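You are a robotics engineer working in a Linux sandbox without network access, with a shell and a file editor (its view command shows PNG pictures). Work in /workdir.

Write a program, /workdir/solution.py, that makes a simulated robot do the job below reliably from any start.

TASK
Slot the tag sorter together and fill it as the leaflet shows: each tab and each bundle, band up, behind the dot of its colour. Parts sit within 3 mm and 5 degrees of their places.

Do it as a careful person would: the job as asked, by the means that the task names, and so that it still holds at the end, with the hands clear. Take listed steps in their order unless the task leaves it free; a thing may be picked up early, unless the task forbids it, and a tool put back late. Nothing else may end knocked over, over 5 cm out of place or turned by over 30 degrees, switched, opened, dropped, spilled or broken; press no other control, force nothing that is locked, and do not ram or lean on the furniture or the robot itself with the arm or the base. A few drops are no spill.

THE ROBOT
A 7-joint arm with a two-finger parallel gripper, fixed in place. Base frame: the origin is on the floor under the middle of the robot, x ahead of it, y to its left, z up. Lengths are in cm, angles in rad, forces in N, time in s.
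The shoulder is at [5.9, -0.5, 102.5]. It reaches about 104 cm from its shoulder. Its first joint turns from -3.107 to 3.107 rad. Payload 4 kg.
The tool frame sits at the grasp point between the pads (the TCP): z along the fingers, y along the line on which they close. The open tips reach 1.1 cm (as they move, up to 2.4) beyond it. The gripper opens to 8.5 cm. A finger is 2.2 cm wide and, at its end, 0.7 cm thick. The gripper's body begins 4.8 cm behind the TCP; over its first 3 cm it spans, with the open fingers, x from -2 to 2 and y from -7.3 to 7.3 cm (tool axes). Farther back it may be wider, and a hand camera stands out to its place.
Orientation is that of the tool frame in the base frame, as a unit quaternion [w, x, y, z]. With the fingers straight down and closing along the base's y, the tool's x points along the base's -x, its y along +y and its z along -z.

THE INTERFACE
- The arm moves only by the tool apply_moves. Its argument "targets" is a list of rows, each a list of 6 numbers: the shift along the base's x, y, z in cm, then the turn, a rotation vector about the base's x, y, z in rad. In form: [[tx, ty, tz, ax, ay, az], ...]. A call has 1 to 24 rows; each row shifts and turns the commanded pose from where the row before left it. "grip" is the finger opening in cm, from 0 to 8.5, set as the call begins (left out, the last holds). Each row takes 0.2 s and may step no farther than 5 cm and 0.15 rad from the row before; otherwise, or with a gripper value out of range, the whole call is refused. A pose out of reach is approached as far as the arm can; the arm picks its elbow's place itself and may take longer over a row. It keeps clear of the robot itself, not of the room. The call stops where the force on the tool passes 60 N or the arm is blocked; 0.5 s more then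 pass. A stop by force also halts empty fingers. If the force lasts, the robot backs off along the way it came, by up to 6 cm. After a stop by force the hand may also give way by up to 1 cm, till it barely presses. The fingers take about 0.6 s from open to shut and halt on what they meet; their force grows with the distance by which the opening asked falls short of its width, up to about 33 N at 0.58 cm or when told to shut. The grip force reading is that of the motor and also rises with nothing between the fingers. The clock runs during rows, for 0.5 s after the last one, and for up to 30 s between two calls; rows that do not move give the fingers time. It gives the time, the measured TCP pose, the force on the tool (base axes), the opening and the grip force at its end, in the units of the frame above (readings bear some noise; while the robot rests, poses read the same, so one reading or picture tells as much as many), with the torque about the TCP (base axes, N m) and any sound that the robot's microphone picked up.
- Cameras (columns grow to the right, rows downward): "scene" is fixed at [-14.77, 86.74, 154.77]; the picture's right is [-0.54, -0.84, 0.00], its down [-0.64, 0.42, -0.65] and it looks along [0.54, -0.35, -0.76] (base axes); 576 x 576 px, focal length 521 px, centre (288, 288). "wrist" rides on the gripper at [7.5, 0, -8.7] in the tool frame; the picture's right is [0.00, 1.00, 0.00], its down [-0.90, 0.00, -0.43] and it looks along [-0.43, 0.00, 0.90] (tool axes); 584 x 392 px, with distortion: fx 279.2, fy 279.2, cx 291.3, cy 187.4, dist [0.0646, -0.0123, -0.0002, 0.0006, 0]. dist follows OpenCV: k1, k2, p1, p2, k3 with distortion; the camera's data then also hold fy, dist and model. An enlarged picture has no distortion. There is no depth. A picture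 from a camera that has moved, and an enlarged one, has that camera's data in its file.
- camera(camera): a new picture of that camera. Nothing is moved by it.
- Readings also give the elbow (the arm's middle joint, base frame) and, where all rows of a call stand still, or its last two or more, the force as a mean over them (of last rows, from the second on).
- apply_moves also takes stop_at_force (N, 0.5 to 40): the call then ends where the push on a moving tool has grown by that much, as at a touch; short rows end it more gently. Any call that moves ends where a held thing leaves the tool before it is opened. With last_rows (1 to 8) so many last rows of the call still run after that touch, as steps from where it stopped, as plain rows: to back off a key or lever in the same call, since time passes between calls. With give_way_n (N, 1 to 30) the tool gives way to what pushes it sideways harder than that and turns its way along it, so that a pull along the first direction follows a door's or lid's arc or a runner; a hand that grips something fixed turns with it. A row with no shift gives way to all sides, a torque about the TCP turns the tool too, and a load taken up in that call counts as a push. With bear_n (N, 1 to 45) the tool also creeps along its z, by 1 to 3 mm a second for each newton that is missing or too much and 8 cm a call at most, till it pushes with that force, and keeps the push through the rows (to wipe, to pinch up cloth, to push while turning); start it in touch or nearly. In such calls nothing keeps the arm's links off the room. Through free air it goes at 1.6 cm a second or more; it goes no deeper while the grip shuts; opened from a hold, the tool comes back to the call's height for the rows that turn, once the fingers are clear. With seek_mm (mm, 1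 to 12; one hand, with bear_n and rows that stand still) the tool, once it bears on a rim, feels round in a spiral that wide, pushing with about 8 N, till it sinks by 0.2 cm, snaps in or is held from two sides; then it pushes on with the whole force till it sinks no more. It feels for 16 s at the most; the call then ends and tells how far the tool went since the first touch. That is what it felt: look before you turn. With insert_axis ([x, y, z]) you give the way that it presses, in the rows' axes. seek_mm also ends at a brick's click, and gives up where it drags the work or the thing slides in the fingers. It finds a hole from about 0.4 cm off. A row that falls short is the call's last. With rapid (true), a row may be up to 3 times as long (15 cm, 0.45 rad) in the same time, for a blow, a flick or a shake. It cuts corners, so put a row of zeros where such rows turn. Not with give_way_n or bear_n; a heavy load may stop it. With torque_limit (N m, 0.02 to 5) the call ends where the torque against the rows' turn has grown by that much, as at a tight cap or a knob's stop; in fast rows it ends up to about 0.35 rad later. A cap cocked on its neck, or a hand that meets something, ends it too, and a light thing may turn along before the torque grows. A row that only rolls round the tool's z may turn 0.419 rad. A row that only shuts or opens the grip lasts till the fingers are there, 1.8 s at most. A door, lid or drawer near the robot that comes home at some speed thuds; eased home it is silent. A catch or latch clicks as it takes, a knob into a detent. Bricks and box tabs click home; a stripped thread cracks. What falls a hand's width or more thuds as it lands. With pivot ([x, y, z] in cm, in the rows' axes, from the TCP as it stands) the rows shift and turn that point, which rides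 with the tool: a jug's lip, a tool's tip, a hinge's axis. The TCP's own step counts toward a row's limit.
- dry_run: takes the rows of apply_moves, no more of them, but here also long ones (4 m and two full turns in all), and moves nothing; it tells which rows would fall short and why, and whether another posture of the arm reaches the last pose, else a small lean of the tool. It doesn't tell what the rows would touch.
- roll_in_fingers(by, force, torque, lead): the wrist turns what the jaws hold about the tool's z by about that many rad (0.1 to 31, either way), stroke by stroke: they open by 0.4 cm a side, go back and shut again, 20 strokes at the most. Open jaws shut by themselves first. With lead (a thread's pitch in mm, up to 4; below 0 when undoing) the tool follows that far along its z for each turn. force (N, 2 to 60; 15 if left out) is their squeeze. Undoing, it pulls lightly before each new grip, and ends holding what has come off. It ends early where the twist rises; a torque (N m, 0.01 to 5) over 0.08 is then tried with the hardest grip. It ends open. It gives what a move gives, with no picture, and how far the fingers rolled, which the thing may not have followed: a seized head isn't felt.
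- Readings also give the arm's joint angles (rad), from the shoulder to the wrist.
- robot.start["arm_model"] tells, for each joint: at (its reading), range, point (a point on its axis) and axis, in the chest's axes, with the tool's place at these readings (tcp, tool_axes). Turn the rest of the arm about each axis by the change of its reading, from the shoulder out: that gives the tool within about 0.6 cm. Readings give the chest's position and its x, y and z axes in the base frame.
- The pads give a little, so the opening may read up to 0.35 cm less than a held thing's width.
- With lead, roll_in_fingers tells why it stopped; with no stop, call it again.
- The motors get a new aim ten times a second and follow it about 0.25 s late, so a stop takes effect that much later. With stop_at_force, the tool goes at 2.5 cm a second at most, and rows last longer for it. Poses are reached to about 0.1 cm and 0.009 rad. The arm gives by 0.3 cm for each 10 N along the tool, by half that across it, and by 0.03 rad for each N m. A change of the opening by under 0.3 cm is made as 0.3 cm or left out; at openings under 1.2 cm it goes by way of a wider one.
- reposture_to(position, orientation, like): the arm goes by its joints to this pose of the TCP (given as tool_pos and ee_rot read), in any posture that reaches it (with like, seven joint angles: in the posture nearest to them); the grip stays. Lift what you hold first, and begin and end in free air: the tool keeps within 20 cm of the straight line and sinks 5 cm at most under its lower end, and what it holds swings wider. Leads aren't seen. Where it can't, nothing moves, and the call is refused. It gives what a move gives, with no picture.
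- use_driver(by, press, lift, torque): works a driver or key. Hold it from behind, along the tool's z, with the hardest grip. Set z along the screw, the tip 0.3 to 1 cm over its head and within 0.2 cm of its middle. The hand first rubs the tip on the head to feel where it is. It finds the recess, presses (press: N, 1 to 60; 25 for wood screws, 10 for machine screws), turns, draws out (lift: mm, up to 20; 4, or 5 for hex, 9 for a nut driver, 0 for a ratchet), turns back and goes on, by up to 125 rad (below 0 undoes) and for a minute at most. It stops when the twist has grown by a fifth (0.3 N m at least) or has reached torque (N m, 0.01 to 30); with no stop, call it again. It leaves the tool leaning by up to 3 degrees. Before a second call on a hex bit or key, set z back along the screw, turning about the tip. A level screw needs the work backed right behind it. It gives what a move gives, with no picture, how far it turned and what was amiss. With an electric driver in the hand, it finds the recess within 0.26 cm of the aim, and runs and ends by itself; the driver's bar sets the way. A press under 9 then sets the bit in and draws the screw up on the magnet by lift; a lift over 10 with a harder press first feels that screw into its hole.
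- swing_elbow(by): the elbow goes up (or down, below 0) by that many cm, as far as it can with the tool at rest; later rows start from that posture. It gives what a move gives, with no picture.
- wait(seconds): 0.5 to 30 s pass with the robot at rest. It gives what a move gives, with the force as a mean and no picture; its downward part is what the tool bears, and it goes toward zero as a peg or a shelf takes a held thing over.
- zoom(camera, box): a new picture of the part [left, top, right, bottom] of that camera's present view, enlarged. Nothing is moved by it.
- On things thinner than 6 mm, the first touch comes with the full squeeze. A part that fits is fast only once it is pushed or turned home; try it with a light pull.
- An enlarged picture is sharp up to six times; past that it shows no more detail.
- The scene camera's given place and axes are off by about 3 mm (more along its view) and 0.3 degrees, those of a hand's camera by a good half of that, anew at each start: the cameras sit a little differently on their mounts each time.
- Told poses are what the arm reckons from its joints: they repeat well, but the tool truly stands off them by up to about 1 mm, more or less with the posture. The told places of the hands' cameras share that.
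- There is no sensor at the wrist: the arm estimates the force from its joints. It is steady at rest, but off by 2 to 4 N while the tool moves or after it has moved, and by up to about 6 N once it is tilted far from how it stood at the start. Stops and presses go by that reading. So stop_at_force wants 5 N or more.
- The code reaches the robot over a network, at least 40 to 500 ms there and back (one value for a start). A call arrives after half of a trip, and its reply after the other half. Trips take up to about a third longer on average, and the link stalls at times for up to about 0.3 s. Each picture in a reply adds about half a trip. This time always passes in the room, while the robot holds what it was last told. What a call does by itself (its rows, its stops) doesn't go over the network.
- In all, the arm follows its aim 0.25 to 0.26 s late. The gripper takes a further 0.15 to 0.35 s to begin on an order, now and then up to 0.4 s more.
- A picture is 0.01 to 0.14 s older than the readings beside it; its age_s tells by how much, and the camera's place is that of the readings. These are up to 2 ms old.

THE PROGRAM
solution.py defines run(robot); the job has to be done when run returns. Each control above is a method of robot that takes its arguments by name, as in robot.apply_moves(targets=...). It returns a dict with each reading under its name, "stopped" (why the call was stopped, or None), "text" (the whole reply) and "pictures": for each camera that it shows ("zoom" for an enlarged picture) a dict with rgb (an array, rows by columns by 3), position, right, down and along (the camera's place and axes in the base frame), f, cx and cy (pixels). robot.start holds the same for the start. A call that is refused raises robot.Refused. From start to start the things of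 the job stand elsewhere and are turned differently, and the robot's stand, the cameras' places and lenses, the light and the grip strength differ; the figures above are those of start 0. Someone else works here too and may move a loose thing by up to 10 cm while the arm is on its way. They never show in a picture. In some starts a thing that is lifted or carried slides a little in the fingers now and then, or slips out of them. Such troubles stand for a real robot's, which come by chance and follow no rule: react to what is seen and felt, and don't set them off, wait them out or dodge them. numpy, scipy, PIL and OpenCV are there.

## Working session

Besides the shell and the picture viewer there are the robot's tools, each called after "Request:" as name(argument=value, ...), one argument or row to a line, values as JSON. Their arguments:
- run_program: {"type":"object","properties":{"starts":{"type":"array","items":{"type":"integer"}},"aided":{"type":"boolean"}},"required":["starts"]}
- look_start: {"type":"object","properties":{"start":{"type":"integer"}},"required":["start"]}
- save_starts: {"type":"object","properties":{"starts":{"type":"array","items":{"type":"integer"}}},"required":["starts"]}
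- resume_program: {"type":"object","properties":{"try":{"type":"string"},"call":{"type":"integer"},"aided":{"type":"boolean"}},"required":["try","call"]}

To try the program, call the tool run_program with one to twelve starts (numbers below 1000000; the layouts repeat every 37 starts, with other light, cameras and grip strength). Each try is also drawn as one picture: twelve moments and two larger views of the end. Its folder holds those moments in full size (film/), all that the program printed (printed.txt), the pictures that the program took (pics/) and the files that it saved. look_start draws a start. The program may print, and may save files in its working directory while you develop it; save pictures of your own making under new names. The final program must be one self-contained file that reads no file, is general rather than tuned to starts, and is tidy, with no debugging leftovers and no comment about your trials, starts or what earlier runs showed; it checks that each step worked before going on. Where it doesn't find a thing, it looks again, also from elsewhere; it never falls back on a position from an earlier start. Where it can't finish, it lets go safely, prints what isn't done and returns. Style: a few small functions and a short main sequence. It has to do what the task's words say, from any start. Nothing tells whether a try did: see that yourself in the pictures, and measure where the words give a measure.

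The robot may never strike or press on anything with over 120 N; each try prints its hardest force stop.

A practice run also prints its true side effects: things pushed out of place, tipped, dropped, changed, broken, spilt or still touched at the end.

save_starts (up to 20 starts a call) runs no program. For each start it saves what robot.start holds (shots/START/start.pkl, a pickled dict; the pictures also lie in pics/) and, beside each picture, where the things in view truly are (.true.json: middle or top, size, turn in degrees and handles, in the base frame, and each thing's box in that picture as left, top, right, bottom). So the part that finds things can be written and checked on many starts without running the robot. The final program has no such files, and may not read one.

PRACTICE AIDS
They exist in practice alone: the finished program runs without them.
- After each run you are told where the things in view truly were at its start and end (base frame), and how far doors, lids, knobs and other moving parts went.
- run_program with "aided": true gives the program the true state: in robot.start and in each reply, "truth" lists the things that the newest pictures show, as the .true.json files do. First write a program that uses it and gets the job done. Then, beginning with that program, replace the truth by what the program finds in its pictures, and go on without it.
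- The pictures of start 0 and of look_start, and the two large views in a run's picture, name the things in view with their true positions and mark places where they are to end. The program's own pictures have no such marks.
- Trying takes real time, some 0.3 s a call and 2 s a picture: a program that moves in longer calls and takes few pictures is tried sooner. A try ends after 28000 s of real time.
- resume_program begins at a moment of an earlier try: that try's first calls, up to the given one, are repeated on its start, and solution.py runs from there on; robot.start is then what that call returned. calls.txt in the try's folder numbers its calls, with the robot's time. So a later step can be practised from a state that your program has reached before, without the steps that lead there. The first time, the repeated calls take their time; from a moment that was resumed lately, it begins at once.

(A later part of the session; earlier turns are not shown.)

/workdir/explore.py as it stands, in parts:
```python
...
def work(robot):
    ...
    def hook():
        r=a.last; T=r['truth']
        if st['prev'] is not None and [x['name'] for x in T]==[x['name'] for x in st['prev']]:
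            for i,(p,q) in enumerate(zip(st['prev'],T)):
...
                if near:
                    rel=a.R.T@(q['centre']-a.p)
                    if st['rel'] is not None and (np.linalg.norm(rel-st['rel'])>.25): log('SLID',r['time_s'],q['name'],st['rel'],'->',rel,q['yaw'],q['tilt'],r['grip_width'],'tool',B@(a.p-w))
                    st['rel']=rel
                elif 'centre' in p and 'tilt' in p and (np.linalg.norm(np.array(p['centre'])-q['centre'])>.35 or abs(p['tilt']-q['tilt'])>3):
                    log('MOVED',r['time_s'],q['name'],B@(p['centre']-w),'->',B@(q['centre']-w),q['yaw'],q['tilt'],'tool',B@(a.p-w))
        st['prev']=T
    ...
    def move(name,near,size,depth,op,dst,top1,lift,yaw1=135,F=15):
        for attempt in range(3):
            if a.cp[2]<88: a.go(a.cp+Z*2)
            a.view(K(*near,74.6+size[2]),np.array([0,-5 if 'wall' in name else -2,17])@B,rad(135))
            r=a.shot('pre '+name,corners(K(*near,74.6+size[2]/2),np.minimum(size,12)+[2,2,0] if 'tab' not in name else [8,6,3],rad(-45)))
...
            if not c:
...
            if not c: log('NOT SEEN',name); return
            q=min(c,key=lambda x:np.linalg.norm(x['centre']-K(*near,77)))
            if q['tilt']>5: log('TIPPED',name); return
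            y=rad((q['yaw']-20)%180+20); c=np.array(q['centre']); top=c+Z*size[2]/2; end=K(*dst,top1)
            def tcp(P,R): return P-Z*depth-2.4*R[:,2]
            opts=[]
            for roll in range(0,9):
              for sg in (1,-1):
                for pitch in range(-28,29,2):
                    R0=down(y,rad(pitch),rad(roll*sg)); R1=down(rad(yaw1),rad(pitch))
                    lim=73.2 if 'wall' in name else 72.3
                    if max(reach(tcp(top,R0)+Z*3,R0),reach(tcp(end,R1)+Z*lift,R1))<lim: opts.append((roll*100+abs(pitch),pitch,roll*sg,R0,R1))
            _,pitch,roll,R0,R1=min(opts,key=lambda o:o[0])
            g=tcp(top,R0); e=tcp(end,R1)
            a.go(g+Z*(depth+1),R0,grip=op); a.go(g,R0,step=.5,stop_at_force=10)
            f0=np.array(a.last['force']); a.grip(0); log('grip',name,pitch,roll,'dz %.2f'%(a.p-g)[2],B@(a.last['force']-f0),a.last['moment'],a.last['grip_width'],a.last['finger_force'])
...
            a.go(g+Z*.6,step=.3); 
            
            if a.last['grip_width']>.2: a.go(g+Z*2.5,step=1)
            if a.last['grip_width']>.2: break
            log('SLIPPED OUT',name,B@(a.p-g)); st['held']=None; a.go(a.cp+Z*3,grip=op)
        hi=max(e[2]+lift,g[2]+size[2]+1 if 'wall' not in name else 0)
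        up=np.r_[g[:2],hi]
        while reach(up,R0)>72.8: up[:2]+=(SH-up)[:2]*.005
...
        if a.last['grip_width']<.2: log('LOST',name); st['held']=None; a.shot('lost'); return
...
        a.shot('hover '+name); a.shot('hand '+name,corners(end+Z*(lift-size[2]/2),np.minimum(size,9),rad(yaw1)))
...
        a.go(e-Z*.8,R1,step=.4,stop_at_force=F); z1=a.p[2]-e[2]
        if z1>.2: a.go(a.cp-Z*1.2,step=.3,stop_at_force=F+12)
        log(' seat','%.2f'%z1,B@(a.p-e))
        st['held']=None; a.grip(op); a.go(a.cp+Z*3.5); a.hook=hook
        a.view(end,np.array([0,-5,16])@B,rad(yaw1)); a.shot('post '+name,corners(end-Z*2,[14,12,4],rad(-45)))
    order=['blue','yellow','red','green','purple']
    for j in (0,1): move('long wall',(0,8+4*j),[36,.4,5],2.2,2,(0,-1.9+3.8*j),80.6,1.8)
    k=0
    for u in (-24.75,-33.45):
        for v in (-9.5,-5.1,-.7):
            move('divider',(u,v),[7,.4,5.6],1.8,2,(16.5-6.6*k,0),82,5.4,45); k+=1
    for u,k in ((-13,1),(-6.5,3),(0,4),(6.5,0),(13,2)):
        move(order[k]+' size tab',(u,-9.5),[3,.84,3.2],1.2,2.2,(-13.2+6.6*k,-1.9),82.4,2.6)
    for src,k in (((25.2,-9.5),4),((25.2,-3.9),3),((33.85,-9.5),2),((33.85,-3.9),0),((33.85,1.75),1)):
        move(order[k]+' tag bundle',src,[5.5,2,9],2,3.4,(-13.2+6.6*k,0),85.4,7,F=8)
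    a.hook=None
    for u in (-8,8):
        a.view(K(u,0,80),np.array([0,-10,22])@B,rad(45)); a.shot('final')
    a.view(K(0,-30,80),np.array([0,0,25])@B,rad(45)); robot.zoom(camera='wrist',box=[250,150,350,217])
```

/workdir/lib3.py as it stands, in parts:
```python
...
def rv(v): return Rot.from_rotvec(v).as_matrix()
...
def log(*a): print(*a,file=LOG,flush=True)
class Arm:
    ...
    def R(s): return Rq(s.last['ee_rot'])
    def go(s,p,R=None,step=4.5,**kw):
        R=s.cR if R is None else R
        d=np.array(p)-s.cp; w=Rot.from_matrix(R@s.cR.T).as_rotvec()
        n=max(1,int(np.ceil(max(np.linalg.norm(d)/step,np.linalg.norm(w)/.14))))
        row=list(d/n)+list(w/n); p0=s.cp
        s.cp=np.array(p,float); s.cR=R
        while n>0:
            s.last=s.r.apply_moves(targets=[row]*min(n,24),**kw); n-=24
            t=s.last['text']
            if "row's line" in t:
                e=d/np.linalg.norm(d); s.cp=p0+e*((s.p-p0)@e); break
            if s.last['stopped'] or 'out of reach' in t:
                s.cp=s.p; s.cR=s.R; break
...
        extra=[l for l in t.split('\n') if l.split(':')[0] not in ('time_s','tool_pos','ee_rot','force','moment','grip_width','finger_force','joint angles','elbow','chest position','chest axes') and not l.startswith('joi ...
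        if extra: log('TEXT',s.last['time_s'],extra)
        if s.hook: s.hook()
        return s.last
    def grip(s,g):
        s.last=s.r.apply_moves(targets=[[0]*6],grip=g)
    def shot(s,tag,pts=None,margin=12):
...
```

```bash
cd /workdir; ls runs/010*/; cut -c1-260 runs/010_start9/log.txt; grep -v "^grip\|^ seat" runs/010_start2/log.txt | cut -c1-200
```

```text
runs/010_start2/:
calls.txt
data.pkl
film
film.png
log.txt
pics
printed.txt
solution.py

runs/010_start9/:
calls.txt
data.pkl
film
film.png
log.txt
pics
printed.txt
solution.py
grip long wall 2 0 dz 0.03 [ 0.14  0.   -0.2 ] [-0.05, 0.26, 0.16] 0.4 37.9
SLID 57.2 long wall [0.14 0.02 2.74] -> [0.15 3.98 2.73] -45.0 0 0.4 tool [ 0.24  8.01 79.83]
SLID 58.3 long wall [ 0.06 -0.04  2.75] -> [0.13 3.99 3.35] -45.0 0 0.4 tool [ 0.23  8.   80.45]
SLID 59.4 long wall [0.09 0.05 2.74] -> [0.02 4.02 5.23] -45.0 0 0.4 tool [ 0.19  7.97 82.33]
SLID 60.5 long wall [ 0.06 -0.01  2.66] -> [0.12 4.38 5.56] -45.0 0 0.4 tool [ 0.3   7.62 82.66]
TEXT 62.7 ['mean force: [-0.06, 1.36, 0.17]']
 seat -0.09 [ 0.19  0.   -0.09]
grip long wall 16 -5 dz 0.00 [ 0.78 -2.47  0.9 ] [-0.17, 0.19, 0.06] 0.4 38.4
 lifting [ 0.71 -3.82 -2.3 ] 0.4 [('long wall', 0, 78.1), ('long wall', 4, 77.5), ('divider', 0, 77.4), ('divider', 0, 77.4), ('divider', 0, 77.4), ('divider', 0, 77.4), ('divider', 0, 77.4), ('divider', 0, 77.4), ('blue size tab', 0, 76.6), ('blue tag bundle'
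SLID 82.0 long wall [0.08 0.01 2.66] -> [-0.59 -0.77  4.44] -46.0 6 0.4 tool [ 0.82 -1.72 82.64]
TEXT 83.0 ['mean force: [5.32, 5.42, 1.16]']
SLID 83.0 long wall [0.01 0.03 2.65] -> [-0.58 -0.77  4.43] -46.0 6 0.4 tool [ 0.82 -1.71 82.62]
SLID 85.2 long wall [-0.01  0.02  2.73] -> [-0.48 -0.81  4.5 ] -46.0 5 0.4 tool [ 0.86 -1.62 82.57]
SLID 87.6 long wall [0.05 0.06 2.69] -> [-0.44 -1.12  4.46] -46.0 0 0.4 tool [ 0.91 -1.23 82.53]
 seat 1.86 [0.24 0.67 1.82]
MOVED 89.8 long wall [ 0.07 -2.23 78.1 ] -> [ 0.07 -2.37 78.1 ] -46.0 4 tool [ 0.9  -1.28 85.92]
MOVED 89.8 long wall [ 0.14 -1.17 79.9 ] -> [ 0.   -1.03 78.9 ] -45.0 0 tool [ 0.9  -1.28 85.92]
grip divider 0 0 dz -0.10 [ 3.68 -8.34  2.7 ] [-0.22, 0.65, -0.12] 0.43 38.2
SLID 99.3 divider [ 0.12 -0.04  3.3 ] -> [0.1  4.2  3.32] -45.0 0 0.43 tool [-24.61  -9.35  80.7 ]
SLID 100.4 divider [ 0.18 -0.06  3.24] -> [0.1  4.25 3.67] -45.0 0 0.4 tool [-24.62  -9.26  81.04]
SLID 101.5 divider [0.16 0.01 3.28] -> [0.2  3.83 5.88] -45.0 0 0.4 tool [-24.51  -8.82  83.18]
TEXT 106.8 ['mean force: [-0.61, 1.7, -0.47]']
MOVED 113.1 long wall [ 0.07 -1.1  78.9 ] -> [ 0.07 -0.82 78.8 ] -46.0 19 tool [16.72  1.92 85.38]
SLID 113.1 divider [0.02 0.02 3.22] -> [-0.1   0.01  2.78] -135.0 16 0.4 tool [16.72  1.92 85.38]
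 seat 3.72 [0.22 1.92 2.78]
MOVED 115.3 long wall [ 0.07 -0.82 78.8 ] -> [ 0.07  0.31 78.2 ] -46.0 56 tool [16.69  1.95 88.93]
MOVED 115.3 divider [16.83  1.94 82.6 ] -> [16.62  4.27 79.1 ] -140.0 57 tool [16.69  1.95 88.93]
grip divider 0 0 dz 1.26 [-0.92  0.07 -1.3 ] [-0.1, -0.13, -0.05] 0.0 33.6
SLID 126.7 divider [ 0.08 -1.96  4.6 ] -> [-0.01  2.21  4.74] -45.0 0 0.0 tool [-24.54  -2.83  82.06]
SLID 128.0 divider [ 0.08 -1.96  4.6 ] -> [ 0.16 -1.87  3.88] -45.0 5 0.0 tool [-24.49  -2.9   81.33]
SLID 128.0 divider [ 0.16 -1.87  3.88] -> [0.07 2.3  4.02] -45.0 0 0.0 tool [-24.49  -2.9   81.33]
SLIPPED OUT divider [0.25 1.95 0.53]
MOVED 136.8 divider [-24.82  -4.64  77.4 ] -> [-24.75  -4.99  77.4 ] -45.0 2 tool [-24.49  -2.49  81.99]
grip divider 0 0 dz 1.21 [ 0.28 -0.99  0.1 ] [-0.1, 0.2, -0.08] 0.0 33.8
SLID 139.1 divider [-0.07 -2.4   4.54] -> [-0.09  1.98  4.68] -45.0 0 0.0 tool [-24.64  -2.6   82.01]
SLID 140.2 divider [-0.07 -2.4   4.54] -> [-0.05 -2.35  3.95] -45.0 0 0.0 tool [-24.64  -2.64  81.42]
SLID 140.2 divider [-0.05 -2.35  3.95] -> [-0.06  2.04  4.09] -45.0 0 0.0 tool [-24.64  -2.64  81.42]
SLIPPED OUT divider [0.18 2.   0.62]
grip divider 0 0 dz 1.27 [ 0.21  0.07 -1.1 ] [-0.08, 0.06, 0.07] 0.0 33.8
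SLID 149.0 divider [-0.   -2.07  4.6 ] -> [0.01 2.17 4.76] -45.0 0 0.0 tool [-24.54  -2.81  82.07]
SLID 150.3 divider [-0.   -2.07  4.6 ] -> [ 0.06 -2.    3.82] -45.0 5 0.0 tool [-24.52  -2.83  81.28]
SLID 150.3 divider [ 0.06 -2.    3.82] -> [0.07 2.24 3.96] -45.0 0 0.0 tool [-24.52  -2.83  81.28]
SLIPPED OUT divider [0.23 2.02 0.48]
TEXT 156.9 ['mean force: [0.65, 0.07, -0.73]']
MOVED 161.4 long wall [ 0.07 -2.09 78.1 ] -> [ 0.07 -2.23 78.1 ] -46.0 5 tool [10.17  2.11 82.2 ]
MOVED 161.4 long wall [ 0.07  0.31 78.2 ] -> [-0.    0.38 78.2 ] -47.0 59 tool [10.17  2.11 82.2 ]
 seat -0.40 [ 0.27  2.11 -0.4 ]
MOVED 163.3 long wall [-0.    0.38 78.2 ] -> [ 0.07  0.17 78.1 ] -46.0 52 tool [10.11  2.   85.29]
MOVED 163.3 divider [16.62  4.27 79.  ] -> [16.62  3.99 79.1 ] -138.0 52 tool [10.11  2.   85.29]
grip divider 8 0 dz 1.29 [ 0.   -0.99 -2.2 ] [0.04, 0.07, -0.01] 0.0 33.3
SLID 175.8 divider [-0.26 -1.95  4.64] -> [-0.18 -6.32  3.7 ] -45.0 5 0.0 tool [-24.2    1.49  81.28]
SLID 175.8 divider [-0.26 -1.95  4.64] -> [-0.11 -1.87  3.87] -45.0 5 0.0 tool [-24.2    1.49  81.28]
SLIPPED OUT divider [0.22 1.95 0.5 ]
MOVED 183.3 divider [-24.82  -0.25  77.4 ] -> [-24.75  -0.47  77.4 ] -45.0 0 tool [-24.26   1.85  82.07]
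grip divider 8 0 dz 1.34 [-0.49 -0.21 -0.1 ] [0.05, 0.09, 0.03] 0.0 33.5
SLID 185.9 divider [-0.49 -2.38  4.64] -> [-0.29 -2.36  3.96] -45.0 0 0.0 tool [-24.29   1.76  81.42]
SLIPPED OUT divider [0.2  2.02 0.64]
grip divider 8 0 dz 1.36 [-0.28  0.28 -0.6 ] [-0.14, 0.08, -0.12] 0.0 33.5
SLID 196.2 divider [-0.38 -1.98  4.69] -> [-0.25 -6.4   3.81] -45.0 5 0.0 tool [-24.27   1.56  81.39]
SLID 196.2 divider [-0.38 -1.98  4.69] -> [-0.25 -2.01  3.95] -45.0 4 0.0 tool [-24.27   1.56  81.39]
SLIPPED OUT divider [0.14 2.03 0.61]
TEXT 202.5 ['mean force: [0.81, 0.41, -0.98]']
 seat -0.50 [ 0.21  2.08 -0.5 ]
grip divider 2 0 dz 1.20 [ 0.14  0.28 -1.3 ] [-0.27, 0.19, -0.06] 0.0 33.9
SLID 220.2 divider [-0.14 -1.84  4.54] -> [-0.07  2.33  4.69] -45.0 0 0.0 tool [-33.21  -7.33  82.  ]
SLID 221.5 divider [-0.14 -1.84  4.54] -> [-0.09 -1.86  3.87] -45.0 6 0.0 tool [-33.22  -7.3   81.32]
SLID 221.5 divider [-0.09 -1.86  3.87] -> [-0.02  2.31  4.01] -45.0 0 0.0 tool [-33.22  -7.3   81.32]
SLIPPED OUT divider [0.21 1.94 0.52]
TIPPED divider
grip divider 10 0 dz 1.38 [-0.35 -0.07 -0.8 ] [-0.08, 0.02, -0.01] 0.0 33.7
SLID 232.9 divider [-0.52 -1.94  4.68] -> [-0.45  2.23  4.83] -45.0 0 0.0 tool [-32.92  -2.84  82.14]
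SLID 234.2 divider [-0.52 -1.94  4.68] -> [-0.3  -6.26  3.74] -45.0 6 0.0 tool [-32.89  -2.88  81.3 ]
SLID 234.2 divider [-0.52 -1.94  4.68] -> [-0.3  -1.88  3.87] -45.0 5 0.0 tool [-32.89  -2.88  81.3 ]
SLID 234.2 divider [-0.3  -1.88  3.87] -> [-0.23  2.29  4.02] -45.0 0 0.0 tool [-32.89  -2.88  81.3 ]
SLIPPED OUT divider [0.21 1.97 0.54]
MOVED 242.1 divider [-33.45  -4.64  77.4 ] -> [-33.52  -4.85  77.4 ] -45.0 0 tool [-32.89  -2.64  82.12]
grip divider 10 0 dz 1.43 [ 0.35  0.21 -0.5 ] [-0.11, 0.11, 0.05] 0.0 33.7
SLID 244.2 divider [-0.46 -2.18  4.73] -> [-0.4   1.99  4.89] -45.0 0 0.0 tool [-32.86  -2.62  82.19]
SLID 245.4 divider [-0.46 -2.18  4.73] -> [-0.29 -2.08  3.94] -45.0 3 0.0 tool [-32.87  -2.69  81.38]
SLID 245.4 divider [-0.29 -2.08  3.94] -> [-0.23  2.08  4.1 ] -45.0 0 0.0 tool [-32.87  -2.69  81.38]
SLIPPED OUT divider [0.16 1.95 0.62]
grip divider 10 0 dz 1.33 [ 0.92 -0.49 -0.6 ] [-0.17, 0.24, 0.09] 0.0 34.0
SLID 253.9 divider [-0.44 -2.4   4.63] -> [-0.38  2.05  4.79] -45.0 0 0.0 tool [-32.88  -2.67  82.09]
SLID 255.3 divider [-0.44 -2.4   4.63] -> [-0.16 -2.36  3.87] -45.0 0 0.0 tool [-32.84  -2.61  81.29]
SLID 255.3 divider [-0.16 -2.36  3.87] -> [-0.17  2.02  4.01] -45.0 0 0.0 tool [-32.84  -2.61  81.29]
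SLIPPED OUT divider [0.19 2.02 0.53]
TEXT 261.5 ['mean force: [0.44, 0.22, -0.21]']
MOVED 266.1 long wall [ 0.07 -2.23 78.1 ] -> [ 0.14 -2.02 78.1 ] -46.0 0 tool [-9.73  1.63 81.75]
MOVED 266.1 long wall [ 0.07  0.31 78.1 ] -> [ 0.07  0.45 78.1 ] -46.0 58 tool [-9.73  1.63 81.75]
MOVED 266.1 divider [16.55  4.2  79.1 ] -> [16.55  4.48 79.1 ] -138.0 55 tool [-9.73  1.63 81.75]
 seat -0.81 [ 0.17  2.04 -0.81]
MOVED 268.0 long wall [ 0.07  0.45 78.1 ] -> [ 0.07  0.31 78.1 ] -46.0 53 tool [-9.7   1.57 85.2 ]
MOVED 268.0 divider [16.55  4.48 79.1 ] -> [16.55  4.2  79.1 ] -137.0 51 tool [-9.7   1.57 85.2 ]
grip divider 22 0 dz 1.44 [ 0.28  0.28 -2.  ] [-0.13, 0.2, 0.13] 0.0 33.5
SLID 281.9 divider [-0.91 -1.98  4.66] -> [-0.58 -1.93  3.8 ] -45.0 6 0.0 tool [-32.39   1.57  81.15]
SLIPPED OUT divider [0.23 2.04 0.52]
MOVED 283.3 divider [-33.45  -0.25  77.4 ] -> [-33.52  -0.47  77.4 ] -45.0 0 tool [-32.36   1.59  84.16]
grip divider 22 0 dz 1.46 [-0.85  1.13 -2.2 ] [-0.03, 0.34, 0.11] 0.0 34.1
SLID 293.1 divider [-0.9  -2.16  4.68] -> [-0.51 -6.55  3.61] -45.0 0 0.0 tool [-32.41   1.59  81.09]
SLID 293.1 divider [-0.9  -2.16  4.68] -> [-0.52 -2.17  3.75] -45.0 0 0.0 tool [-32.41   1.59  81.09]
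SLIPPED OUT divider [0.2  2.05 0.46]
grip divider 22 0 dz 1.43 [ 0.99 -0.42 -1.1 ] [-0.08, 0.32, 0.03] 0.0 33.9
SLID 303.2 divider [-0.96 -2.11  4.63] -> [-0.52 -2.19  3.81] -45.0 0 0.0 tool [-32.38   1.62  81.13]
SLIPPED OUT divider [0.24 2.09 0.5 ]
TEXT 311.0 ['mean force: [-0.16, -1.53, -1.1]']
 seat -0.94 [ 0.21  1.99 -0.94]
grip yellow size tab 0 0 dz 1.18 [-0.92 -0.35 -0.8 ] [-0.27, 0.3, 0.09] 0.0 34.2
SLID 330.0 yellow size tab [ 0.03 -2.02  3.92] -> [ 0.06 -2.01  3.29] -45.0 0 0.0 tool [-12.8   -7.34  79.95]
SLIPPED OUT yellow size tab [0.21 2.04 0.55]
grip yellow size tab 0 0 dz 1.21 [ 0.28  0.85 -2.1 ] [0.03, 0.13, 0.01] 0.0 34.0
SLID 340.7 yellow size tab [ 0.04 -2.21  3.94] -> [ 0.08 -2.16  3.23] -45.0 0 0.0 tool [-12.79  -7.32  79.89]
SLIPPED OUT yellow size tab [0.22 1.92 0.49]
grip yellow size tab 0 0 dz 1.22 [-0.57 -0.99 -2.  ] [0.06, 0.02, 0.03] 0.0 33.4
SLID 350.2 yellow size tab [ 0.04 -2.06  3.97] -> [ 0.03 -2.09  3.28] -45.0 0 0.0 tool [-12.81  -7.38  79.93]
SLIPPED OUT yellow size tab [0.2  1.99 0.53]
TEXT 355.1 ['mean force: [0.17, 1.36, -1.15]']
 seat -0.90 [ 0.17  1.95 -0.9 ]
grip green size tab 0 0 dz 1.20 [-0.57  0.28 -2.1 ] [-0.29, 0.33, 0.08] 0.0 33.7
SLID 370.0 green size tab [ 0.01 -2.07  3.95] -> [ 0.02 -2.07  3.28] -45.0 0 0.0 tool [-6.32 -7.39 79.93]
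SLIPPED OUT green size tab [0.18 1.98 0.53]
grip green size tab 0 0 dz 1.23 [ 0.21 -0.35 -1.7 ] [0.01, 0.23, 0.14] 0.0 33.8
SLID 379.6 green size tab [ 0.06 -2.07  3.98] -> [ 0.06 -2.06  3.29] -45.0 0 0.0 tool [-6.29 -7.41 79.94]
SLIPPED OUT green size tab [0.21 1.97 0.54]
grip green size tab 0 0 dz 1.17 [-0.35 -0.21 -1.4 ] [-0.1, 0.04, 0.04] 0.0 33.7
SLID 391.2 green size tab [-0.04 -2.    3.92] -> [ 0.01 -1.99  3.29] -45.0 0 0.0 tool [-6.29 -7.41 79.94]
SLIPPED OUT green size tab [0.21 1.97 0.54]
TEXT 395.9 ['mean force: [0.53, -0.04, -0.31]']
 seat -0.90 [ 0.18  1.94 -0.9 ]
NOT SEEN purple size tab
grip blue size tab 0 0 dz 1.20 [ 0.21  0.35 -1.7 ] [-0.08, 0.22, 0.1] 0.0 33.6
SLID 411.9 blue size tab [ 0.01 -2.08  3.95] -> [ 0.09 -2.03  3.37] -45.0 0 0.0 tool [ 6.75 -7.44 80.02]
SLIPPED OUT blue size tab [0.25 1.93 0.62]
grip blue size tab 0 0 dz 1.19 [ 0.35 -0.07 -1.4 ] [-0.06, 0.37, -0.01] 0.0 33.8
SLID 421.4 blue size tab [ 0.04 -2.09  3.93] -> [ 0.12 -2.03  3.33] -45.0 0 0.0 tool [ 6.77 -7.45 79.98]
SLIPPED OUT blue size tab [0.27 1.92 0.58]
grip blue size tab 0 0 dz 1.21 [ 0.42 -1.13 -1.2 ] [0.09, 0.04, -0.06] 0.0 33.6
SLID 432.2 blue size tab [ 0.07 -2.    3.96] -> [ 0.1  -2.03  3.37] -45.0 0 0.0 tool [ 6.73 -7.44 80.02]
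SLIPPED OUT blue size tab [0.23 1.94 0.62]
TEXT 437.3 ['mean force: [0.77, 0.15, -0.15]']
 seat -0.88 [ 0.24  1.95 -0.88]
grip red size tab 0 0 dz 1.20 [ 1.27  0.14 -1.1 ] [-0.01, 0.26, -0.04] 0.0 33.8
SLID 452.1 red size tab [-0.03 -2.02  3.94] -> [ 0.01 -2.    3.28] -46.0 0 0.0 tool [13.21 -7.47 79.93]
SLIPPED OUT red size tab [0.27 1.98 0.53]
grip red size tab 0 0 dz 1.21 [-0.07 -0.92 -2.2 ] [-0.08, 0.15, -0.04] 0.0 34.1
SLID 461.4 red size tab [ 0.09 -2.2   3.95] -> [ 0.12 -2.18  3.3 ] -46.0 0 0.0 tool [13.25 -7.38 79.96]
SLIPPED OUT red size tab [0.24 1.99 0.56]
grip red size tab 0 0 dz 1.19 [ 0.57 -0.28 -1.8 ] [-0.06, 0.13, 0.11] 0.0 33.2
SLID 470.8 red size tab [-0.02 -2.09  3.93] -> [ 0.05 -1.99  3.23] -46.0 0 0.0 tool [13.25 -7.49 79.89]
SLIPPED OUT red size tab [0.31 1.95 0.49]
TEXT 477.1 ['mean force: [0.85, -0.2, -0.15]']
 seat -0.95 [ 0.28  1.93 -0.95]
NOT SEEN purple tag bundle
grip green tag bundle 0 0 dz 1.97 [ 0.35  0.21 -1.4 ] [-0.16, 0.14, 0.03] 0.0 33.5
SLID 495.0 green tag bundle [-0.04 -2.17  6.81] -> [-0.   -2.26  6.21] -45.0 1 0.0 tool [25.5  -1.78 85.39]
SLIPPED OUT green tag bundle [0.33 2.08 1.39]
grip green tag bundle 0 0 dz 1.98 [-1.34 -0.49 -1.1 ] [-0.15, 0.24, -0.03] 0.0 33.3
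SLID 506.8 green tag bundle [-0.03 -2.23  6.81] -> [ 0.   -2.28  5.45] -45.0 2 0.0 tool [25.41 -1.91 84.62]
SLIPPED OUT green tag bundle [0.24 1.95 0.62]
grip green tag bundle 0 0 dz 1.94 [ 1.48 -0.92  0.2 ] [0.03, 0.08, 0.02] 0.0 33.8
SLID 516.8 green tag bundle [-0.05 -2.31  6.78] -> [-0.04 -2.23  5.37] -45.0 2 0.0 tool [25.39 -1.93 84.53]
SLIPPED OUT green tag bundle [0.22 1.93 0.53]
 seat -0.84 [ 0.24  1.95 -0.84]
grip red tag bundle 0 0 dz 1.98 [-1.2  -0.07 -0.7 ] [-0.21, 0.2, 0.07] 0.0 33.3
SLID 538.9 red tag bundle [-0.05 -2.31  6.82] -> [-0.04 -2.24  6.21] -45.0 1 0.0 tool [34.01 -7.34 85.38]
SLIPPED OUT red tag bundle [0.21 2.18 1.38]
grip red tag bundle 0 0 dz 1.95 [-0.21 -0.21 -1.1 ] [-0.06, 0.33, 0.07] 0.0 33.4
SLID 548.7 red tag bundle [-0.05 -2.08  6.79] -> [-0.12 -2.26  6.19] -45.0 1 0.0 tool [34.   -7.42 85.37]
SLIPPED OUT red tag bundle [0.21 2.1  1.37]
grip red tag bundle 0 0 dz 1.89 [-1.41  0.71 -1.9 ] [-0.19, 0.29, 0.05] 0.0 32.7
SLID 559.8 red tag bundle [-0.05 -2.15  6.73] -> [-0.02 -2.21  6.24] -45.0 1 0.0 tool [34.03 -7.39 85.41]
SLIPPED OUT red tag bundle [0.23 2.13 1.41]
 seat -0.86 [ 0.25  1.93 -0.86]
grip blue tag bundle 0 0 dz 1.96 [0.99 0.71 0.  ] [0.14, 0.24, 0.14] 0.0 33.6
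SLID 584.2 blue tag bundle [-0.12 -2.12  6.81] -> [-0.05 -2.22  5.43] -45.0 2 0.0 tool [34.   -1.93 84.58]
SLIPPED OUT blue tag bundle [0.21 1.93 0.58]
grip blue tag bundle 0 0 dz 1.89 [-0.28 -0.14 -1.2 ] [-0.11, 0.13, -0.05] 0.0 33.0
SLID 594.0 blue tag bundle [-0.08 -2.23  6.74] -> [-0.17 -2.22  6.22] -45.0 1 0.0 tool [33.98 -1.76 85.38]
SLIPPED OUT blue tag bundle [0.18 2.1  1.38]
grip blue tag bundle 0 0 dz 1.87 [ 1.13  0.14 -0.5 ] [-0.08, 0.26, 0.09] 0.0 33.2
SLID 605.5 blue tag bundle [-0.09 -2.06  6.72] -> [-0.01 -2.15  6.21] -45.0 1 0.0 tool [34.11 -1.84 85.37]
SLIPPED OUT blue tag bundle [0.24 2.09 1.37]
 seat -0.88 [ 0.2   1.95 -0.88]
grip yellow tag bundle 0 0 dz 1.94 [-0.28 -0.57 -1.  ] [0.09, 0.14, 0.06] 0.0 33.6
SLID 631.9 yellow tag bundle [-0.14 -2.28  6.78] -> [-0.05 -2.2   5.38] -45.0 2 0.0 tool [34.08  3.64 84.54]
SLIPPED OUT yellow tag bundle [0.21 1.91 0.54]
grip yellow tag bundle 0 0 dz 1.99 [-0.14 -0.71 -0.3 ] [0.03, -0.04, -0.03] 0.0 33.5
SLID 641.9 yellow tag bundle [-0.14 -2.28  6.83] -> [-0.03 -2.25  6.22] -45.0 1 0.0 tool [34.1   3.77 85.39]
SLIPPED OUT yellow tag bundle [0.23 2.04 1.39]
grip yellow tag bundle 0 0 dz 1.98 [-0.71 -0.14 -0.8 ] [-0.1, 0.1, 0.08] 0.0 33.6
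SLID 652.5 yellow tag bundle [-0.08 -2.14  6.83] -> [ 0.01 -2.28  6.22] -45.0 1 0.0 tool [34.17  3.79 85.39]
SLIPPED OUT yellow tag bundle [0.3  2.06 1.39]
 seat -0.78 [ 0.24  1.98 -0.78]
TEXT 21.7 ['out of reach, approached as far as the arm can: row 10 (row 10: joint 4 at its end (1 is at the shoulder); short by 0.7 cm and 0.052 rad)']
SLID 59.5 long wall [0.03 0.02 2.74] -> [0.04 3.98 2.73] -45.0 0 0.4 tool [ 0.01  8.04 79.84]
SLID 60.7 long wall [0.07 0.03 2.73] -> [0.07 3.99 3.43] -45.0 0 0.4 tool [ 0.04  8.02 80.53]
SLID 61.8 long wall [-0.03  0.02  2.7 ] -> [0.04 3.91 5.3 ] -45.0 0 0.4 tool [ 0.01  8.1  82.4 ]
SLID 62.7 long wall [-0.03 -0.    2.73] -> [0.05 3.89 5.63] -45.0 0 0.4 tool [ 0.02  8.13 82.73]
TEXT 64.8 ['mean force: [-0.24, 0.59, 0.66]']
SLID 86.5 long wall [0.   0.04 2.75] -> [-0.   -0.8   4.52] -45.0 5 0.4 tool [-0.01 -1.77 82.62]
SLID 86.5 long wall [-0.   -0.8   4.52] -> [-0.06 -0.01  2.72] -45.0 0 0.4 tool [-0.01 -1.77 82.62]
TEXT 87.5 ['mean force: [2.38, 4.55, 0.2]']
SLID 87.5 long wall [-0.06 -0.01  2.72] -> [ 0.   -0.79  4.52] -45.0 5 0.4 tool [-0.01 -1.77 82.62]
SLID 87.5 long wall [ 0.   -0.79  4.52] -> [-0.06 -0.01  2.72] -45.0 0 0.4 tool [-0.01 -1.77 82.62]
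SLID 89.7 long wall [-0.06 -0.01  2.72] -> [ 0.1  -0.82  4.33] -45.0 5 0.4 tool [ 0.08 -1.72 82.43]
SLID 89.7 long wall [ 0.1  -0.82  4.33] -> [-0.04  0.02  2.73] -45.0 0 0.4 tool [ 0.08 -1.72 82.43]
SLID 91.9 long wall [-0.04  0.02  2.73] -> [ 0.1  -0.97  4.35] -45.0 2 0.4 tool [ 0.01 -1.5  82.45]
SLID 91.9 long wall [ 0.1  -0.97  4.35] -> [-0.03  0.02  2.75] -45.0 0 0.4 tool [ 0.01 -1.5  82.45]
MOVED 94.2 long wall [ 0.04 -1.49 79.7 ] -> [ 0.04 -1.35 78.9 ] -45.0 1 tool [ 0.06 -1.5  85.93]
SLID 104.0 divider [0.06 0.01 3.33] -> [0.06 4.25 3.31] -45.0 0 0.4 tool [-24.72  -9.33  80.73]
SLID 105.1 divider [ 0.04 -0.04  3.27] -> [0.04 4.2  3.75] -45.0 0 0.4 tool [-24.73  -9.28  81.17]
SLID 106.2 divider [ 0.09 -0.03  3.34] -> [0.09 3.92 5.86] -45.0 0 0.4 tool [-24.69  -9.04  83.24]
TEXT 111.4 ['mean force: [-0.59, -0.11, 1.49]']
MOVED 115.2 long wall [ 0.04 -1.35 78.9 ] -> [-0.04  1.41 76.1 ] -45.0 119 tool [16.48  0.59 85.06]
MOVED 118.1 long wall [-0.11 -2.34 78.1 ] -> [-0.04 -2.83 78.1 ] -45.0 12 tool [16.49  0.99 82.57]
MOVED 118.1 long wall [-0.04  1.41 76.1 ] -> [ 0.04  1.76 76.  ] -46.0 117 tool [16.49  0.99 82.57]
SLID 118.1 divider [-0.07  0.02  3.26] -> [-0.41 -0.06  2.76] -135.0 27 0.4 tool [16.49  0.99 82.57]
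MOVED 120.6 long wall [-0.04 -2.83 78.1 ] -> [-0.04 -2.41 78.1 ] -45.0 0 tool [16.55  0.47 85.27]
MOVED 120.6 divider [16.44  0.63 79.8 ] -> [16.58  2.89 78.8 ] -135.0 30 tool [16.55  0.47 85.27]
SLID 132.9 divider [-0.03  0.    3.44] -> [-0.09  4.31  3.4 ] -45.0 0 0.4 tool [-24.87  -4.86  80.84]
SLID 134.1 divider [-0.1  -0.09  3.5 ] -> [-0.08  4.3   3.86] -45.0 0 0.4 tool [-24.86  -4.84  81.3 ]
SLID 135.2 divider [-0.08 -0.    3.48] -> [-0.    4.02  5.99] -45.0 0 0.4 tool [-24.77  -4.6   83.38]
TEXT 140.4 ['mean force: [0.24, 1.02, 1.58]']
SLID 144.9 divider [-0.09 -0.03  3.42] -> [-0.46 -0.01  3.07] -135.0 16 0.4 tool [ 9.79  0.91 83.68]
MOVED 147.1 long wall [-0.11 -2.34 78.1 ] -> [-0.11 -2.62 78.1 ] -45.0 6 tool [ 9.8   1.15 82.68]
MOVED 150.5 long wall [-0.11 -2.62 78.1 ] -> [-0.11 -2.34 78.1 ] -45.0 0 tool [ 9.83  0.89 85.27]
SLIPPED OUT divider [-0.18  1.05  1.74]
MOVED 166.0 divider [-24.85  -0.36  77.4 ] -> [-24.85  -0.64  77.4 ] -45.0 0 tool [-24.93   0.31  84.37]
SLID 174.4 divider [-0.25 -0.88  5.12] -> [-0.3 -1.   4.6] -45.0 1 0.0 tool [-25.     0.4   82.01]
SLIPPED OUT divider [-0.15  1.04  1.21]
MOVED 175.8 divider [-24.78  -0.57  77.4 ] -> [-24.78  -0.85  77.4 ] -45.0 6 tool [-25.02   0.23  84.35]
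TIPPED divider
SLID 185.3 divider [-0.2  -0.99  5.03] -> [-0.17  3.4   5.05] -45.0 0 0.0 tool [-33.62  -8.44  82.44]
SLID 186.8 divider [-0.2  -0.99  5.03] -> [-0.24 -1.    4.58] -45.0 0 0.0 tool [-33.64  -8.44  81.99]
SLID 186.8 divider [-0.24 -1.    4.58] -> [-0.21  3.39  4.61] -45.0 0 0.0 tool [-33.64  -8.44  81.99]
SLIPPED OUT divider [-0.16  0.97  1.19]
SLID 195.4 divider [-0.11 -0.71  5.15] -> [-0.16  3.46  5.15] -45.0 0 0.0 tool [-33.6   -8.5   82.55]
SLID 196.9 divider [-0.13 -0.75  5.12] -> [-0.19  3.42  5.13] -45.0 0 0.0 tool [-33.63  -8.47  82.52]
SLIPPED OUT divider [-0.15  0.94  1.72]
MOVED 198.4 divider [-33.55  -9.2   77.4 ] -> [-33.48  -9.41  77.4 ] -45.0 0 tool [-33.65  -8.5   84.32]
SLID 205.4 divider [-0.09 -0.78  5.14] -> [-0.15  3.4   5.18] -45.0 0 0.0 tool [-33.58  -8.46  82.55]
SLID 206.9 divider [-0.11 -0.81  5.11] -> [-0.16  3.36  5.15] -45.0 0 0.0 tool [-33.59  -8.43  82.52]
SLIPPED OUT divider [-0.11  0.98  1.72]
MOVED 208.3 divider [-33.55  -9.2   77.4 ] -> [-33.55  -9.48  77.4 ] -45.0 0 tool [-33.63  -8.48  84.43]
TEXT 213.5 ['mean force: [-0.24, 0.31, 0.8]']
SLID 232.0 divider [-0.28 -5.41  5.11] -> [-0.18 -0.82  5.12] -45.0 3 0.0 tool [-33.66  -4.    82.52]
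SLID 232.0 divider [-0.28 -5.41  5.11] -> [-0.22  3.36  5.12] -45.0 0 0.0 tool [-33.66  -4.    82.52]
SLID 233.5 divider [-0.29 -5.51  5.07] -> [-0.18 -0.92  5.09] -45.0 4 0.0 tool [-33.65  -3.91  82.49]
SLID 233.5 divider [-0.29 -5.51  5.07] -> [-0.21  3.25  5.1 ] -45.0 0 0.0 tool [-33.65  -3.91  82.49]
SLIPPED OUT divider [-0.17  1.12  1.69]
SLID 242.5 divider [-0.21 -5.34  5.15] -> [-0.12 -0.74  5.17] -45.0 4 0.0 tool [-33.6   -4.09  82.57]
SLID 242.5 divider [-0.21 -5.34  5.15] -> [-0.18  3.43  5.18] -45.0 0 0.0 tool [-33.6   -4.09  82.57]
SLID 244.1 divider [-0.25 -5.45  5.08] -> [-0.23 -0.78  5.12] -45.0 5 0.0 tool [-33.64  -4.    82.53]
SLID 244.1 divider [-0.25 -5.45  5.08] -> [-0.14  3.39  5.16] -45.0 0 0.0 tool [-33.64  -4.    82.53]
SLIPPED OUT divider [-0.16  1.03  1.73]
MOVED 245.5 divider [-33.48  -4.74  77.4 ] -> [-33.48  -5.03  77.4 ] -45.0 0 tool [-33.71  -4.12  84.37]
SLID 252.6 divider [-0.33 -5.32  5.13] -> [-0.29 -0.79  5.14] -45.0 3 0.0 tool [-33.69  -4.11  82.55]
SLID 252.6 divider [-0.33 -5.32  5.13] -> [-0.18  3.52  5.16] -45.0 0 0.0 tool [-33.69  -4.11  82.55]
SLID 254.2 divider [-0.33 -5.32  5.13] -> [-0.29 -0.95  5.08] -45.0 6 0.0 tool [-33.7   -3.85  82.49]
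SLID 254.2 divider [-0.33 -5.32  5.13] -> [-0.18  3.23  5.12] -45.0 0 0.0 tool [-33.7   -3.85  82.49]
SLIPPED OUT divider [-0.22  1.18  1.69]
TEXT 260.6 ['mean force: [0.16, 0.7, 0.61]']
SLID 278.4 divider [-0.27 -5.29  5.15] -> [-0.22 -1.05  5.16] -45.0 1 0.0 tool [-33.69   0.48  82.56]
SLID 279.9 divider [-0.27 -5.29  5.15] -> [-0.28 -5.41  4.53] -45.0 4 0.0 tool [-33.69   0.57  81.96]
SLID 279.9 divider [-0.28 -5.41  4.53] -> [-0.3  -1.1   4.55] -45.0 3 0.0 tool [-33.69   0.57  81.96]
SLIPPED OUT divider [-0.14  1.15  1.16]
SLID 288.7 divider [-0.29 -5.26  5.13] -> [-0.31 -0.81  5.15] -45.0 5 0.0 tool [-33.7    0.43  82.56]
SLID 290.2 divider [-0.27 -5.43  5.03] -> [-0.28 -0.98  5.08] -45.0 6 0.0 tool [-33.67   0.57  82.49]
SLIPPED OUT divider [-0.12  1.14  1.69]
TIPPED divider
SLIPPED OUT yellow size tab [-0.16  1.04  1.23]
TIPPED yellow size tab
SLID 317.9 green size tab [-0.25 -0.96  3.96] -> [-0.25 -1.04  3.39] -45.0 1 0.0 tool [-6.72 -8.45 80.  ]
SLIPPED OUT green size tab [-0.18  1.03  0.6 ]
SLID 327.1 green size tab [-0.25 -1.06  3.92] -> [-0.25 -1.09  3.4 ] -45.0 0 0.0 tool [-6.6  -8.38 80.  ]
SLIPPED OUT green size tab [-0.13  1.03  0.6 ]
SLID 336.5 green size tab [-0.28 -0.94  3.99] -> [-0.2  -1.02  3.41] -45.0 0 0.0 tool [-6.55 -8.46 80.01]
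SLIPPED OUT green size tab [-0.16  1.02  0.61]
TEXT 341.6 ['mean force: [-0.42, 0.3, -0.51]']
NOT SEEN purple size tab
SLID 358.2 blue size tab [-0.2  -1.02  3.97] -> [-0.17 -1.    3.4 ] -45.0 0 0.0 tool [ 6.35 -8.5  80.01]
SLIPPED OUT blue size tab [-0.12  0.98  0.61]
SLID 369.0 blue size tab [-0.13 -0.9   3.93] -> [-0.12 -1.01  3.4 ] -45.0 0 0.0 tool [ 6.46 -8.42 80.01]
SLIPPED OUT blue size tab [-0.01  1.06  0.61]
SLID 379.2 blue size tab [-0.19 -1.04  3.98] -> [-0.2  -0.98  3.44] -45.0 0 0.0 tool [ 6.38 -8.44 80.04]
SLIPPED OUT blue size tab [-0.16  0.97  0.64]
TEXT 385.8 ['mean force: [-0.11, 1.03, 0.41]']
MOVED 390.9 divider [ 9.86  0.84 79.8 ] -> [ 9.86  2.96 78.8 ] -136.0 30 tool [-13.36  -0.98  86.33]
SLID 401.0 red size tab [-0.24 -0.89  3.94] -> [-0.28 -1.02  3.4 ] -45.0 0 0.0 tool [12.88 -8.46 80.  ]
SLIPPED OUT red size tab [-0.1   1.02  0.6 ]
SLID 410.2 red size tab [-0.22 -0.91  3.97] -> [-0.12 -1.06  3.39] -45.0 0 0.0 tool [13.04 -8.44 80.  ]
SLIPPED OUT red size tab [-0.08  1.04  0.6 ]
SLID 419.6 red size tab [-0.28 -0.97  3.96] -> [-0.21 -0.99  3.4 ] -45.0 0 0.0 tool [12.95 -8.49 80.  ]
SLIPPED OUT red size tab [-0.17  0.99  0.6 ]
TEXT 426.0 ['mean force: [-0.35, 0.36, 1.25]']
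NOT SEEN purple tag bundle
SLID 443.1 green tag bundle [-0.15 -0.3   6.95] -> [-0.09 -0.62  6.85] -45.0 9 0.0 tool [25.07 -2.71 86.06]
SLIPPED OUT green tag bundle [-0.14  1.19  2.06]
MOVED 444.6 green tag bundle [25.14 -3.26 79.2 ] -> [25.14 -3.97 79.1 ] -45.0 0 tool [25.1  -2.89 87.54]
SLID 453.2 green tag bundle [-0.14 -0.34  6.95] -> [-0.06 -0.7   6.83] -45.0 9 0.0 tool [25.09 -2.64 86.04]
SLIPPED OUT green tag bundle [-0.12  1.25  2.04]
MOVED 454.6 green tag bundle [25.14 -3.26 79.2 ] -> [25.21 -3.89 79.1 ] -45.0 0 tool [25.05 -2.92 87.56]
SLIPPED OUT green tag bundle [-0.19  1.28  2.05]
MOVED 466.3 green tag bundle [25.14 -3.26 79.2 ] -> [25.21 -3.89 79.1 ] -45.0 0 tool [25.12 -2.9  87.6 ]
SLIPPED OUT red tag bundle [-0.11  1.15  2.11]
MOVED 491.2 red tag bundle [33.76 -8.77 79.2 ] -> [33.76 -9.48 79.1 ] -45.0 0 tool [33.67 -8.55 87.59]
SLIPPED OUT red tag bundle [-0.03  1.2   2.06]
MOVED 502.8 red tag bundle [33.76 -8.92 79.2 ] -> [33.76 -9.48 79.1 ] -45.0 0 tool [33.63 -8.51 87.53]
SLIPPED OUT red tag bundle [-0.15  1.15  2.11]
MOVED 512.8 red tag bundle [33.76 -8.77 79.2 ] -> [33.84 -9.41 79.1 ] -45.0 1 tool [33.61 -8.5  87.53]
SLID 535.2 blue tag bundle [-0.29 -0.67  6.84] -> [-0.28 -0.93  6.79] -45.0 8 0.0 tool [33.59 -2.48 86.  ]
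SLIPPED OUT blue tag bundle [-0.17  1.34  2.  ]
MOVED 536.7 blue tag bundle [33.84 -3.33 79.2 ] -> [33.84 -3.89 79.1 ] -45.0 0 tool [33.61 -2.86 87.52]
SLIPPED OUT blue tag bundle [-0.2   1.1   2.12]
MOVED 546.5 blue tag bundle [33.76 -3.12 79.2 ] -> [33.84 -3.89 79.1 ] -45.0 0 tool [33.69 -2.95 87.55]
SLIPPED OUT blue tag bundle [-0.13  1.27  2.05]
MOVED 557.0 blue tag bundle [33.76 -3.26 79.2 ] -> [33.84 -3.89 79.1 ] -45.0 0 tool [33.64 -2.88 87.55]
SLIPPED OUT yellow tag bundle [-0.05  1.21  1.98]
MOVED 583.7 yellow tag bundle [33.76  2.12 79.2 ] -> [33.76  1.69 79.1 ] -45.0 0 tool [33.76  2.68 87.52]
SLID 592.3 yellow tag bundle [-0.09 -0.78  6.89] -> [-0.04 -1.01  6.76] -45.0 4 0.0 tool [33.75  2.91 85.97]
SLIPPED OUT yellow tag bundle [-0.01  1.22  1.97]
MOVED 593.8 yellow tag bundle [33.76  1.97 79.2 ] -> [33.76  1.69 79.1 ] -45.0 0 tool [33.69  2.58 87.56]
SLIPPED OUT yellow tag bundle [-0.08  1.06  2.14]
MOVED 603.7 yellow tag bundle [33.84  2.47 79.2 ] -> [33.76  1.69 79.1 ] -45.0 0 tool [33.71  2.57 87.56]
```

```bash
cd /workdir
python3 - <<'E'
s=open('lib3.py').read()
s=s.replace("""        extra=[l""","""        if not kw.get('stop_at_force'):
            e=s.p-s.cp; er=Rot.from_matrix(s.R@s.cR.T).as_rotvec()
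            if np.linalg.norm(e)>.25 or np.linalg.norm(er)>.015: log('resync',s.last['time_s'],e,er*57.3)
            s.cp=s.cp+e*(1 if np.linalg.norm(e)>.25 else .25)
            s.cR=rv(er*(1 if np.linalg.norm(er)>.015 else .25))@s.cR
        extra=[l""").replace("and 'as much","and 'mean force' not in l and 'as much")
open('lib3.py','w').write(s)
s=open('explore.py').read()
s=s.replace("near=st['held'] and q['name']==st['held'] and np.linalg.norm(q['centre']-a.p)<7.5","near=st['held']==q['name'] and i==st['i']")
s=s.replace("st['held']=name; st['rel']=None; hook()","st['held']=name; st['rel']=None; st['i']=r['truth'].index(q); hook()")
s=s.replace("if st['rel'] is None or np.linalg.norm(rel-st['rel'])<2: st['rel']=rel","st['rel']=rel")
s=s.replace("if roll: log(' lifting',B@(a.last['force']-f0),a.last['grip_width'],[(x['name'],x['tilt'],x['centre'][2]) for x in a.last['truth'] if 'tilt' in x])","")
s=s.replace("move('long wall',(0,8+4*j),[36,.4,5],2.2,2,(0,1.9-3.8*j),80.6,1.8)","move('long wall',(0,8+4*j),[36,.4,5],2.2,2,(0,-1.9+3.8*j),80.6,1.8)")
s=s.replace("a.go(up); a.go(np.r_[e[:2],hi],R1); a.go(e+Z*lift)","a.go(up); a.go(np.r_[e[:2],hi],R1); a.go(e+Z*lift,R1)")
s=s.replace("a.go(e-Z*.8,step=.4,stop_at_force=F)","a.go(e-Z*.8,R1,step=.4,stop_at_force=F)").replace("a.go(e-Z*.8,step=.3,stop_at_force=F+12)","a.go(a.cp-Z*1.2,step=.3,stop_at_force=F+12)")
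s=s.replace("a.go(g,step=.5,stop_at_force=10)","a.go(g,R0,step=.5,stop_at_force=10)")
s=s.replace("""            if not c: log('NOT SEEN',name); return
""","""            if not c:
                r=robot.zoom(camera='wrist',box=[243,85,341,151]); c=[x for x in r['truth'] if x['name']==name]
            if not c: log('NOT SEEN',name); return
""")
s=s.replace("""        a.shot('hover '+name);""","""        st['held']=None; st['prev']=None
        a.shot('hover '+name);""")
s=s.replace("""        a.go(e-Z*.8,R1""","""        st['prev']=None; a.hook=None
        a.go(e-Z*.8,R1""").replace("a.grip(op); a.go(a.cp+Z*3.5)","a.grip(op); a.go(a.cp+Z*3.5); a.hook=hook")
s=s.replace("            c=[x for x in r['truth'] if x['name']==name]\n            if not c:\n","            st['prev']=None; c=[x for x in r['truth'] if x['name']==name]\n            if not c:\n")
s=s.replace("    for u in (-8,8):","    a.hook=None\n    for u in (-8,8):")
open('explore.py','w').write(s)
E
cat lib3.py explore.py > solution.py
```

```text
(no output)
```

Request:
run_program(
  starts=[9,2],
  aided=true,
)

```text
start 9: the program ran to its end; ended at 454 s after 331 calls; force stops 0; side effects: none; picture: runs/011_start9/film.png
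truly, at the start (base frame, cm): long wall middle [47.0, 59.1, 77.1], turned -45.0 degrees; long wall middle [49.8, 61.9, 77.1], turned -45.0 degrees; divider middle [17.1, 64.2, 77.4], turned -45.0 degrees; divider middle [10.9, 70.4, 77.4], turned -45.0 degrees; divider middle [20.2, 67.3, 77.4], turned -45.0 degrees; divider middle [14.1, 73.5, 77.4], turned -45.0 degrees; divider middle [23.3, 70.4, 77.4], turned -45.0 degrees; divider middle [17.2, 76.6, 77.4], turned -45.0 degrees; blue size tab middle [39.2, 42.1, 76.6], turned -45.0 degrees; blue tag bundle middle [62.5, 26.7, 79.1], turned -45.0 degrees; yellow size tab middle [25.4, 55.9, 76.6], turned -45.0 degrees; yellow tag bundle middle [66.5, 30.7, 79.1], turned -45.0 degrees; red size tab middle [43.8, 37.5, 76.6], turned -45.0 degrees; red tag bundle middle [58.5, 22.8, 79.1], turned -45.0 degrees; green size tab middle [30.0, 51.3, 76.6], turned -45.0 degrees; green tag bundle middle [56.4, 32.8, 79.1], turned -45.0 degrees
truly, at the end (base frame, cm): long wall middle [40.0, 52.2, 78.1], turned -45.0 degrees; long wall middle [42.7, 54.8, 78.1], turned -45.0 degrees; divider middle [53.0, 41.8, 79.2], turned -135.0 degrees; divider middle [39.0, 55.8, 79.2], turned -135.0 degrees; divider middle [48.4, 46.5, 79.2], turned -135.0 degrees; divider middle [34.4, 60.5, 79.2], turned -135.0 degrees; divider middle [43.7, 51.1, 79.2], turned -135.0 degrees; divider middle [29.7, 65.2, 79.2], turned -135.0 degrees; blue size tab middle [30.7, 61.5, 80.8], turned -45.0 degrees; blue tag bundle middle [32.7, 62.2, 83.9], turned 135.0 degrees; yellow size tab middle [35.2, 56.9, 80.8], turned -45.0 degrees; yellow tag bundle middle [40.0, 38.6, 76.7], turned 135.0 degrees; red size tab middle [40.1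, 52.1, 80.8], turned -45.0 degrees; red tag bundle middle [41.5, 53.2, 80.9], turned -45.0 degrees; green size tab middle [44.6, 47.6, 80.8], turned -45.0 degrees; green tag bundle middle [46.1, 48.7, 80.9], turned -45.0 degrees

start 2: the program ran to its end; ended at 470 s after 334 calls; force stops 0; side effects: none; picture: runs/011_start2/film.png
truly, at the start (base frame, cm): long wall middle [36.4, 48.4, 77.1], turned -45.0 degrees; long wall middle [39.2, 51.3, 77.1], turned -45.0 degrees; divider middle [6.5, 53.6, 77.4], turned -45.0 degrees; divider middle [0.3, 59.8, 77.4], turned -45.0 degrees; divider middle [9.6, 56.7, 77.4], turned -45.0 degrees; divider middle [3.5, 62.9, 77.4], turned -45.0 degrees; divider middle [12.7, 59.8, 77.4], turned -45.0 degrees; divider middle [6.6, 66.0, 77.4], turned -45.0 degrees; blue size tab middle [28.6, 31.5, 76.6], turned -45.0 degrees; blue tag bundle middle [51.9, 16.1, 79.1], turned -45.0 degrees; yellow size tab middle [15.0, 42.4, 76.2], turned -1.0 degrees; yellow tag bundle middle [55.9, 20.1, 79.1], turned -45.0 degrees; red size tab middle [33.2, 26.9, 76.6], turned -45.0 degrees; red tag bundle middle [47.9, 12.2, 79.1], turned -45.0 degrees; green size tab middle [19.4, 40.7, 76.6], turned -45.0 degrees; green tag bundle middle [45.8, 22.2, 79.1], turned -45.0 degrees
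truly, at the end (base frame, cm): long wall middle [26.6, 45.3, 78.1], turned -47.0 degrees; long wall middle [29.4, 47.9, 78.1], turned -47.0 degrees; divider middle [39.3, 34.6, 79.2], turned -137.0 degrees; divider middle [25.8, 49.1, 79.2], turned -137.0 degrees; divider middle [34.8, 39.4, 79.2], turned -137.0 degrees; divider middle [21.2, 53.9, 79.2], turned -137.0 degrees; divider middle [30.3, 44.2, 79.2], turned -137.0 degrees; divider middle [16.7, 58.7, 79.2], turned -137.0 degrees; blue size tab middle [16.8, 47.0, 75.0], turned -47.0 degrees; blue tag bundle middle [34.5, 59.0, 75.6], turned -83.0 degrees; yellow size tab middle [21.4, 51.0, 80.8], turned -47.0 degrees; yellow tag bundle middle [36.3, 52.9, 76.7], turned -121.0 degrees; red size tab middle [29.7, 40.6, 78.0], turned -45.0 degrees; red tag bundle middle [46.1, 48.9, 75.6], turned -76.0 degrees; green size tab middle [30.2, 41.5, 80.8], turned -47.0 degrees; green tag bundle middle [37.4, 36.0, 83.9], turned -47.0 degrees
```

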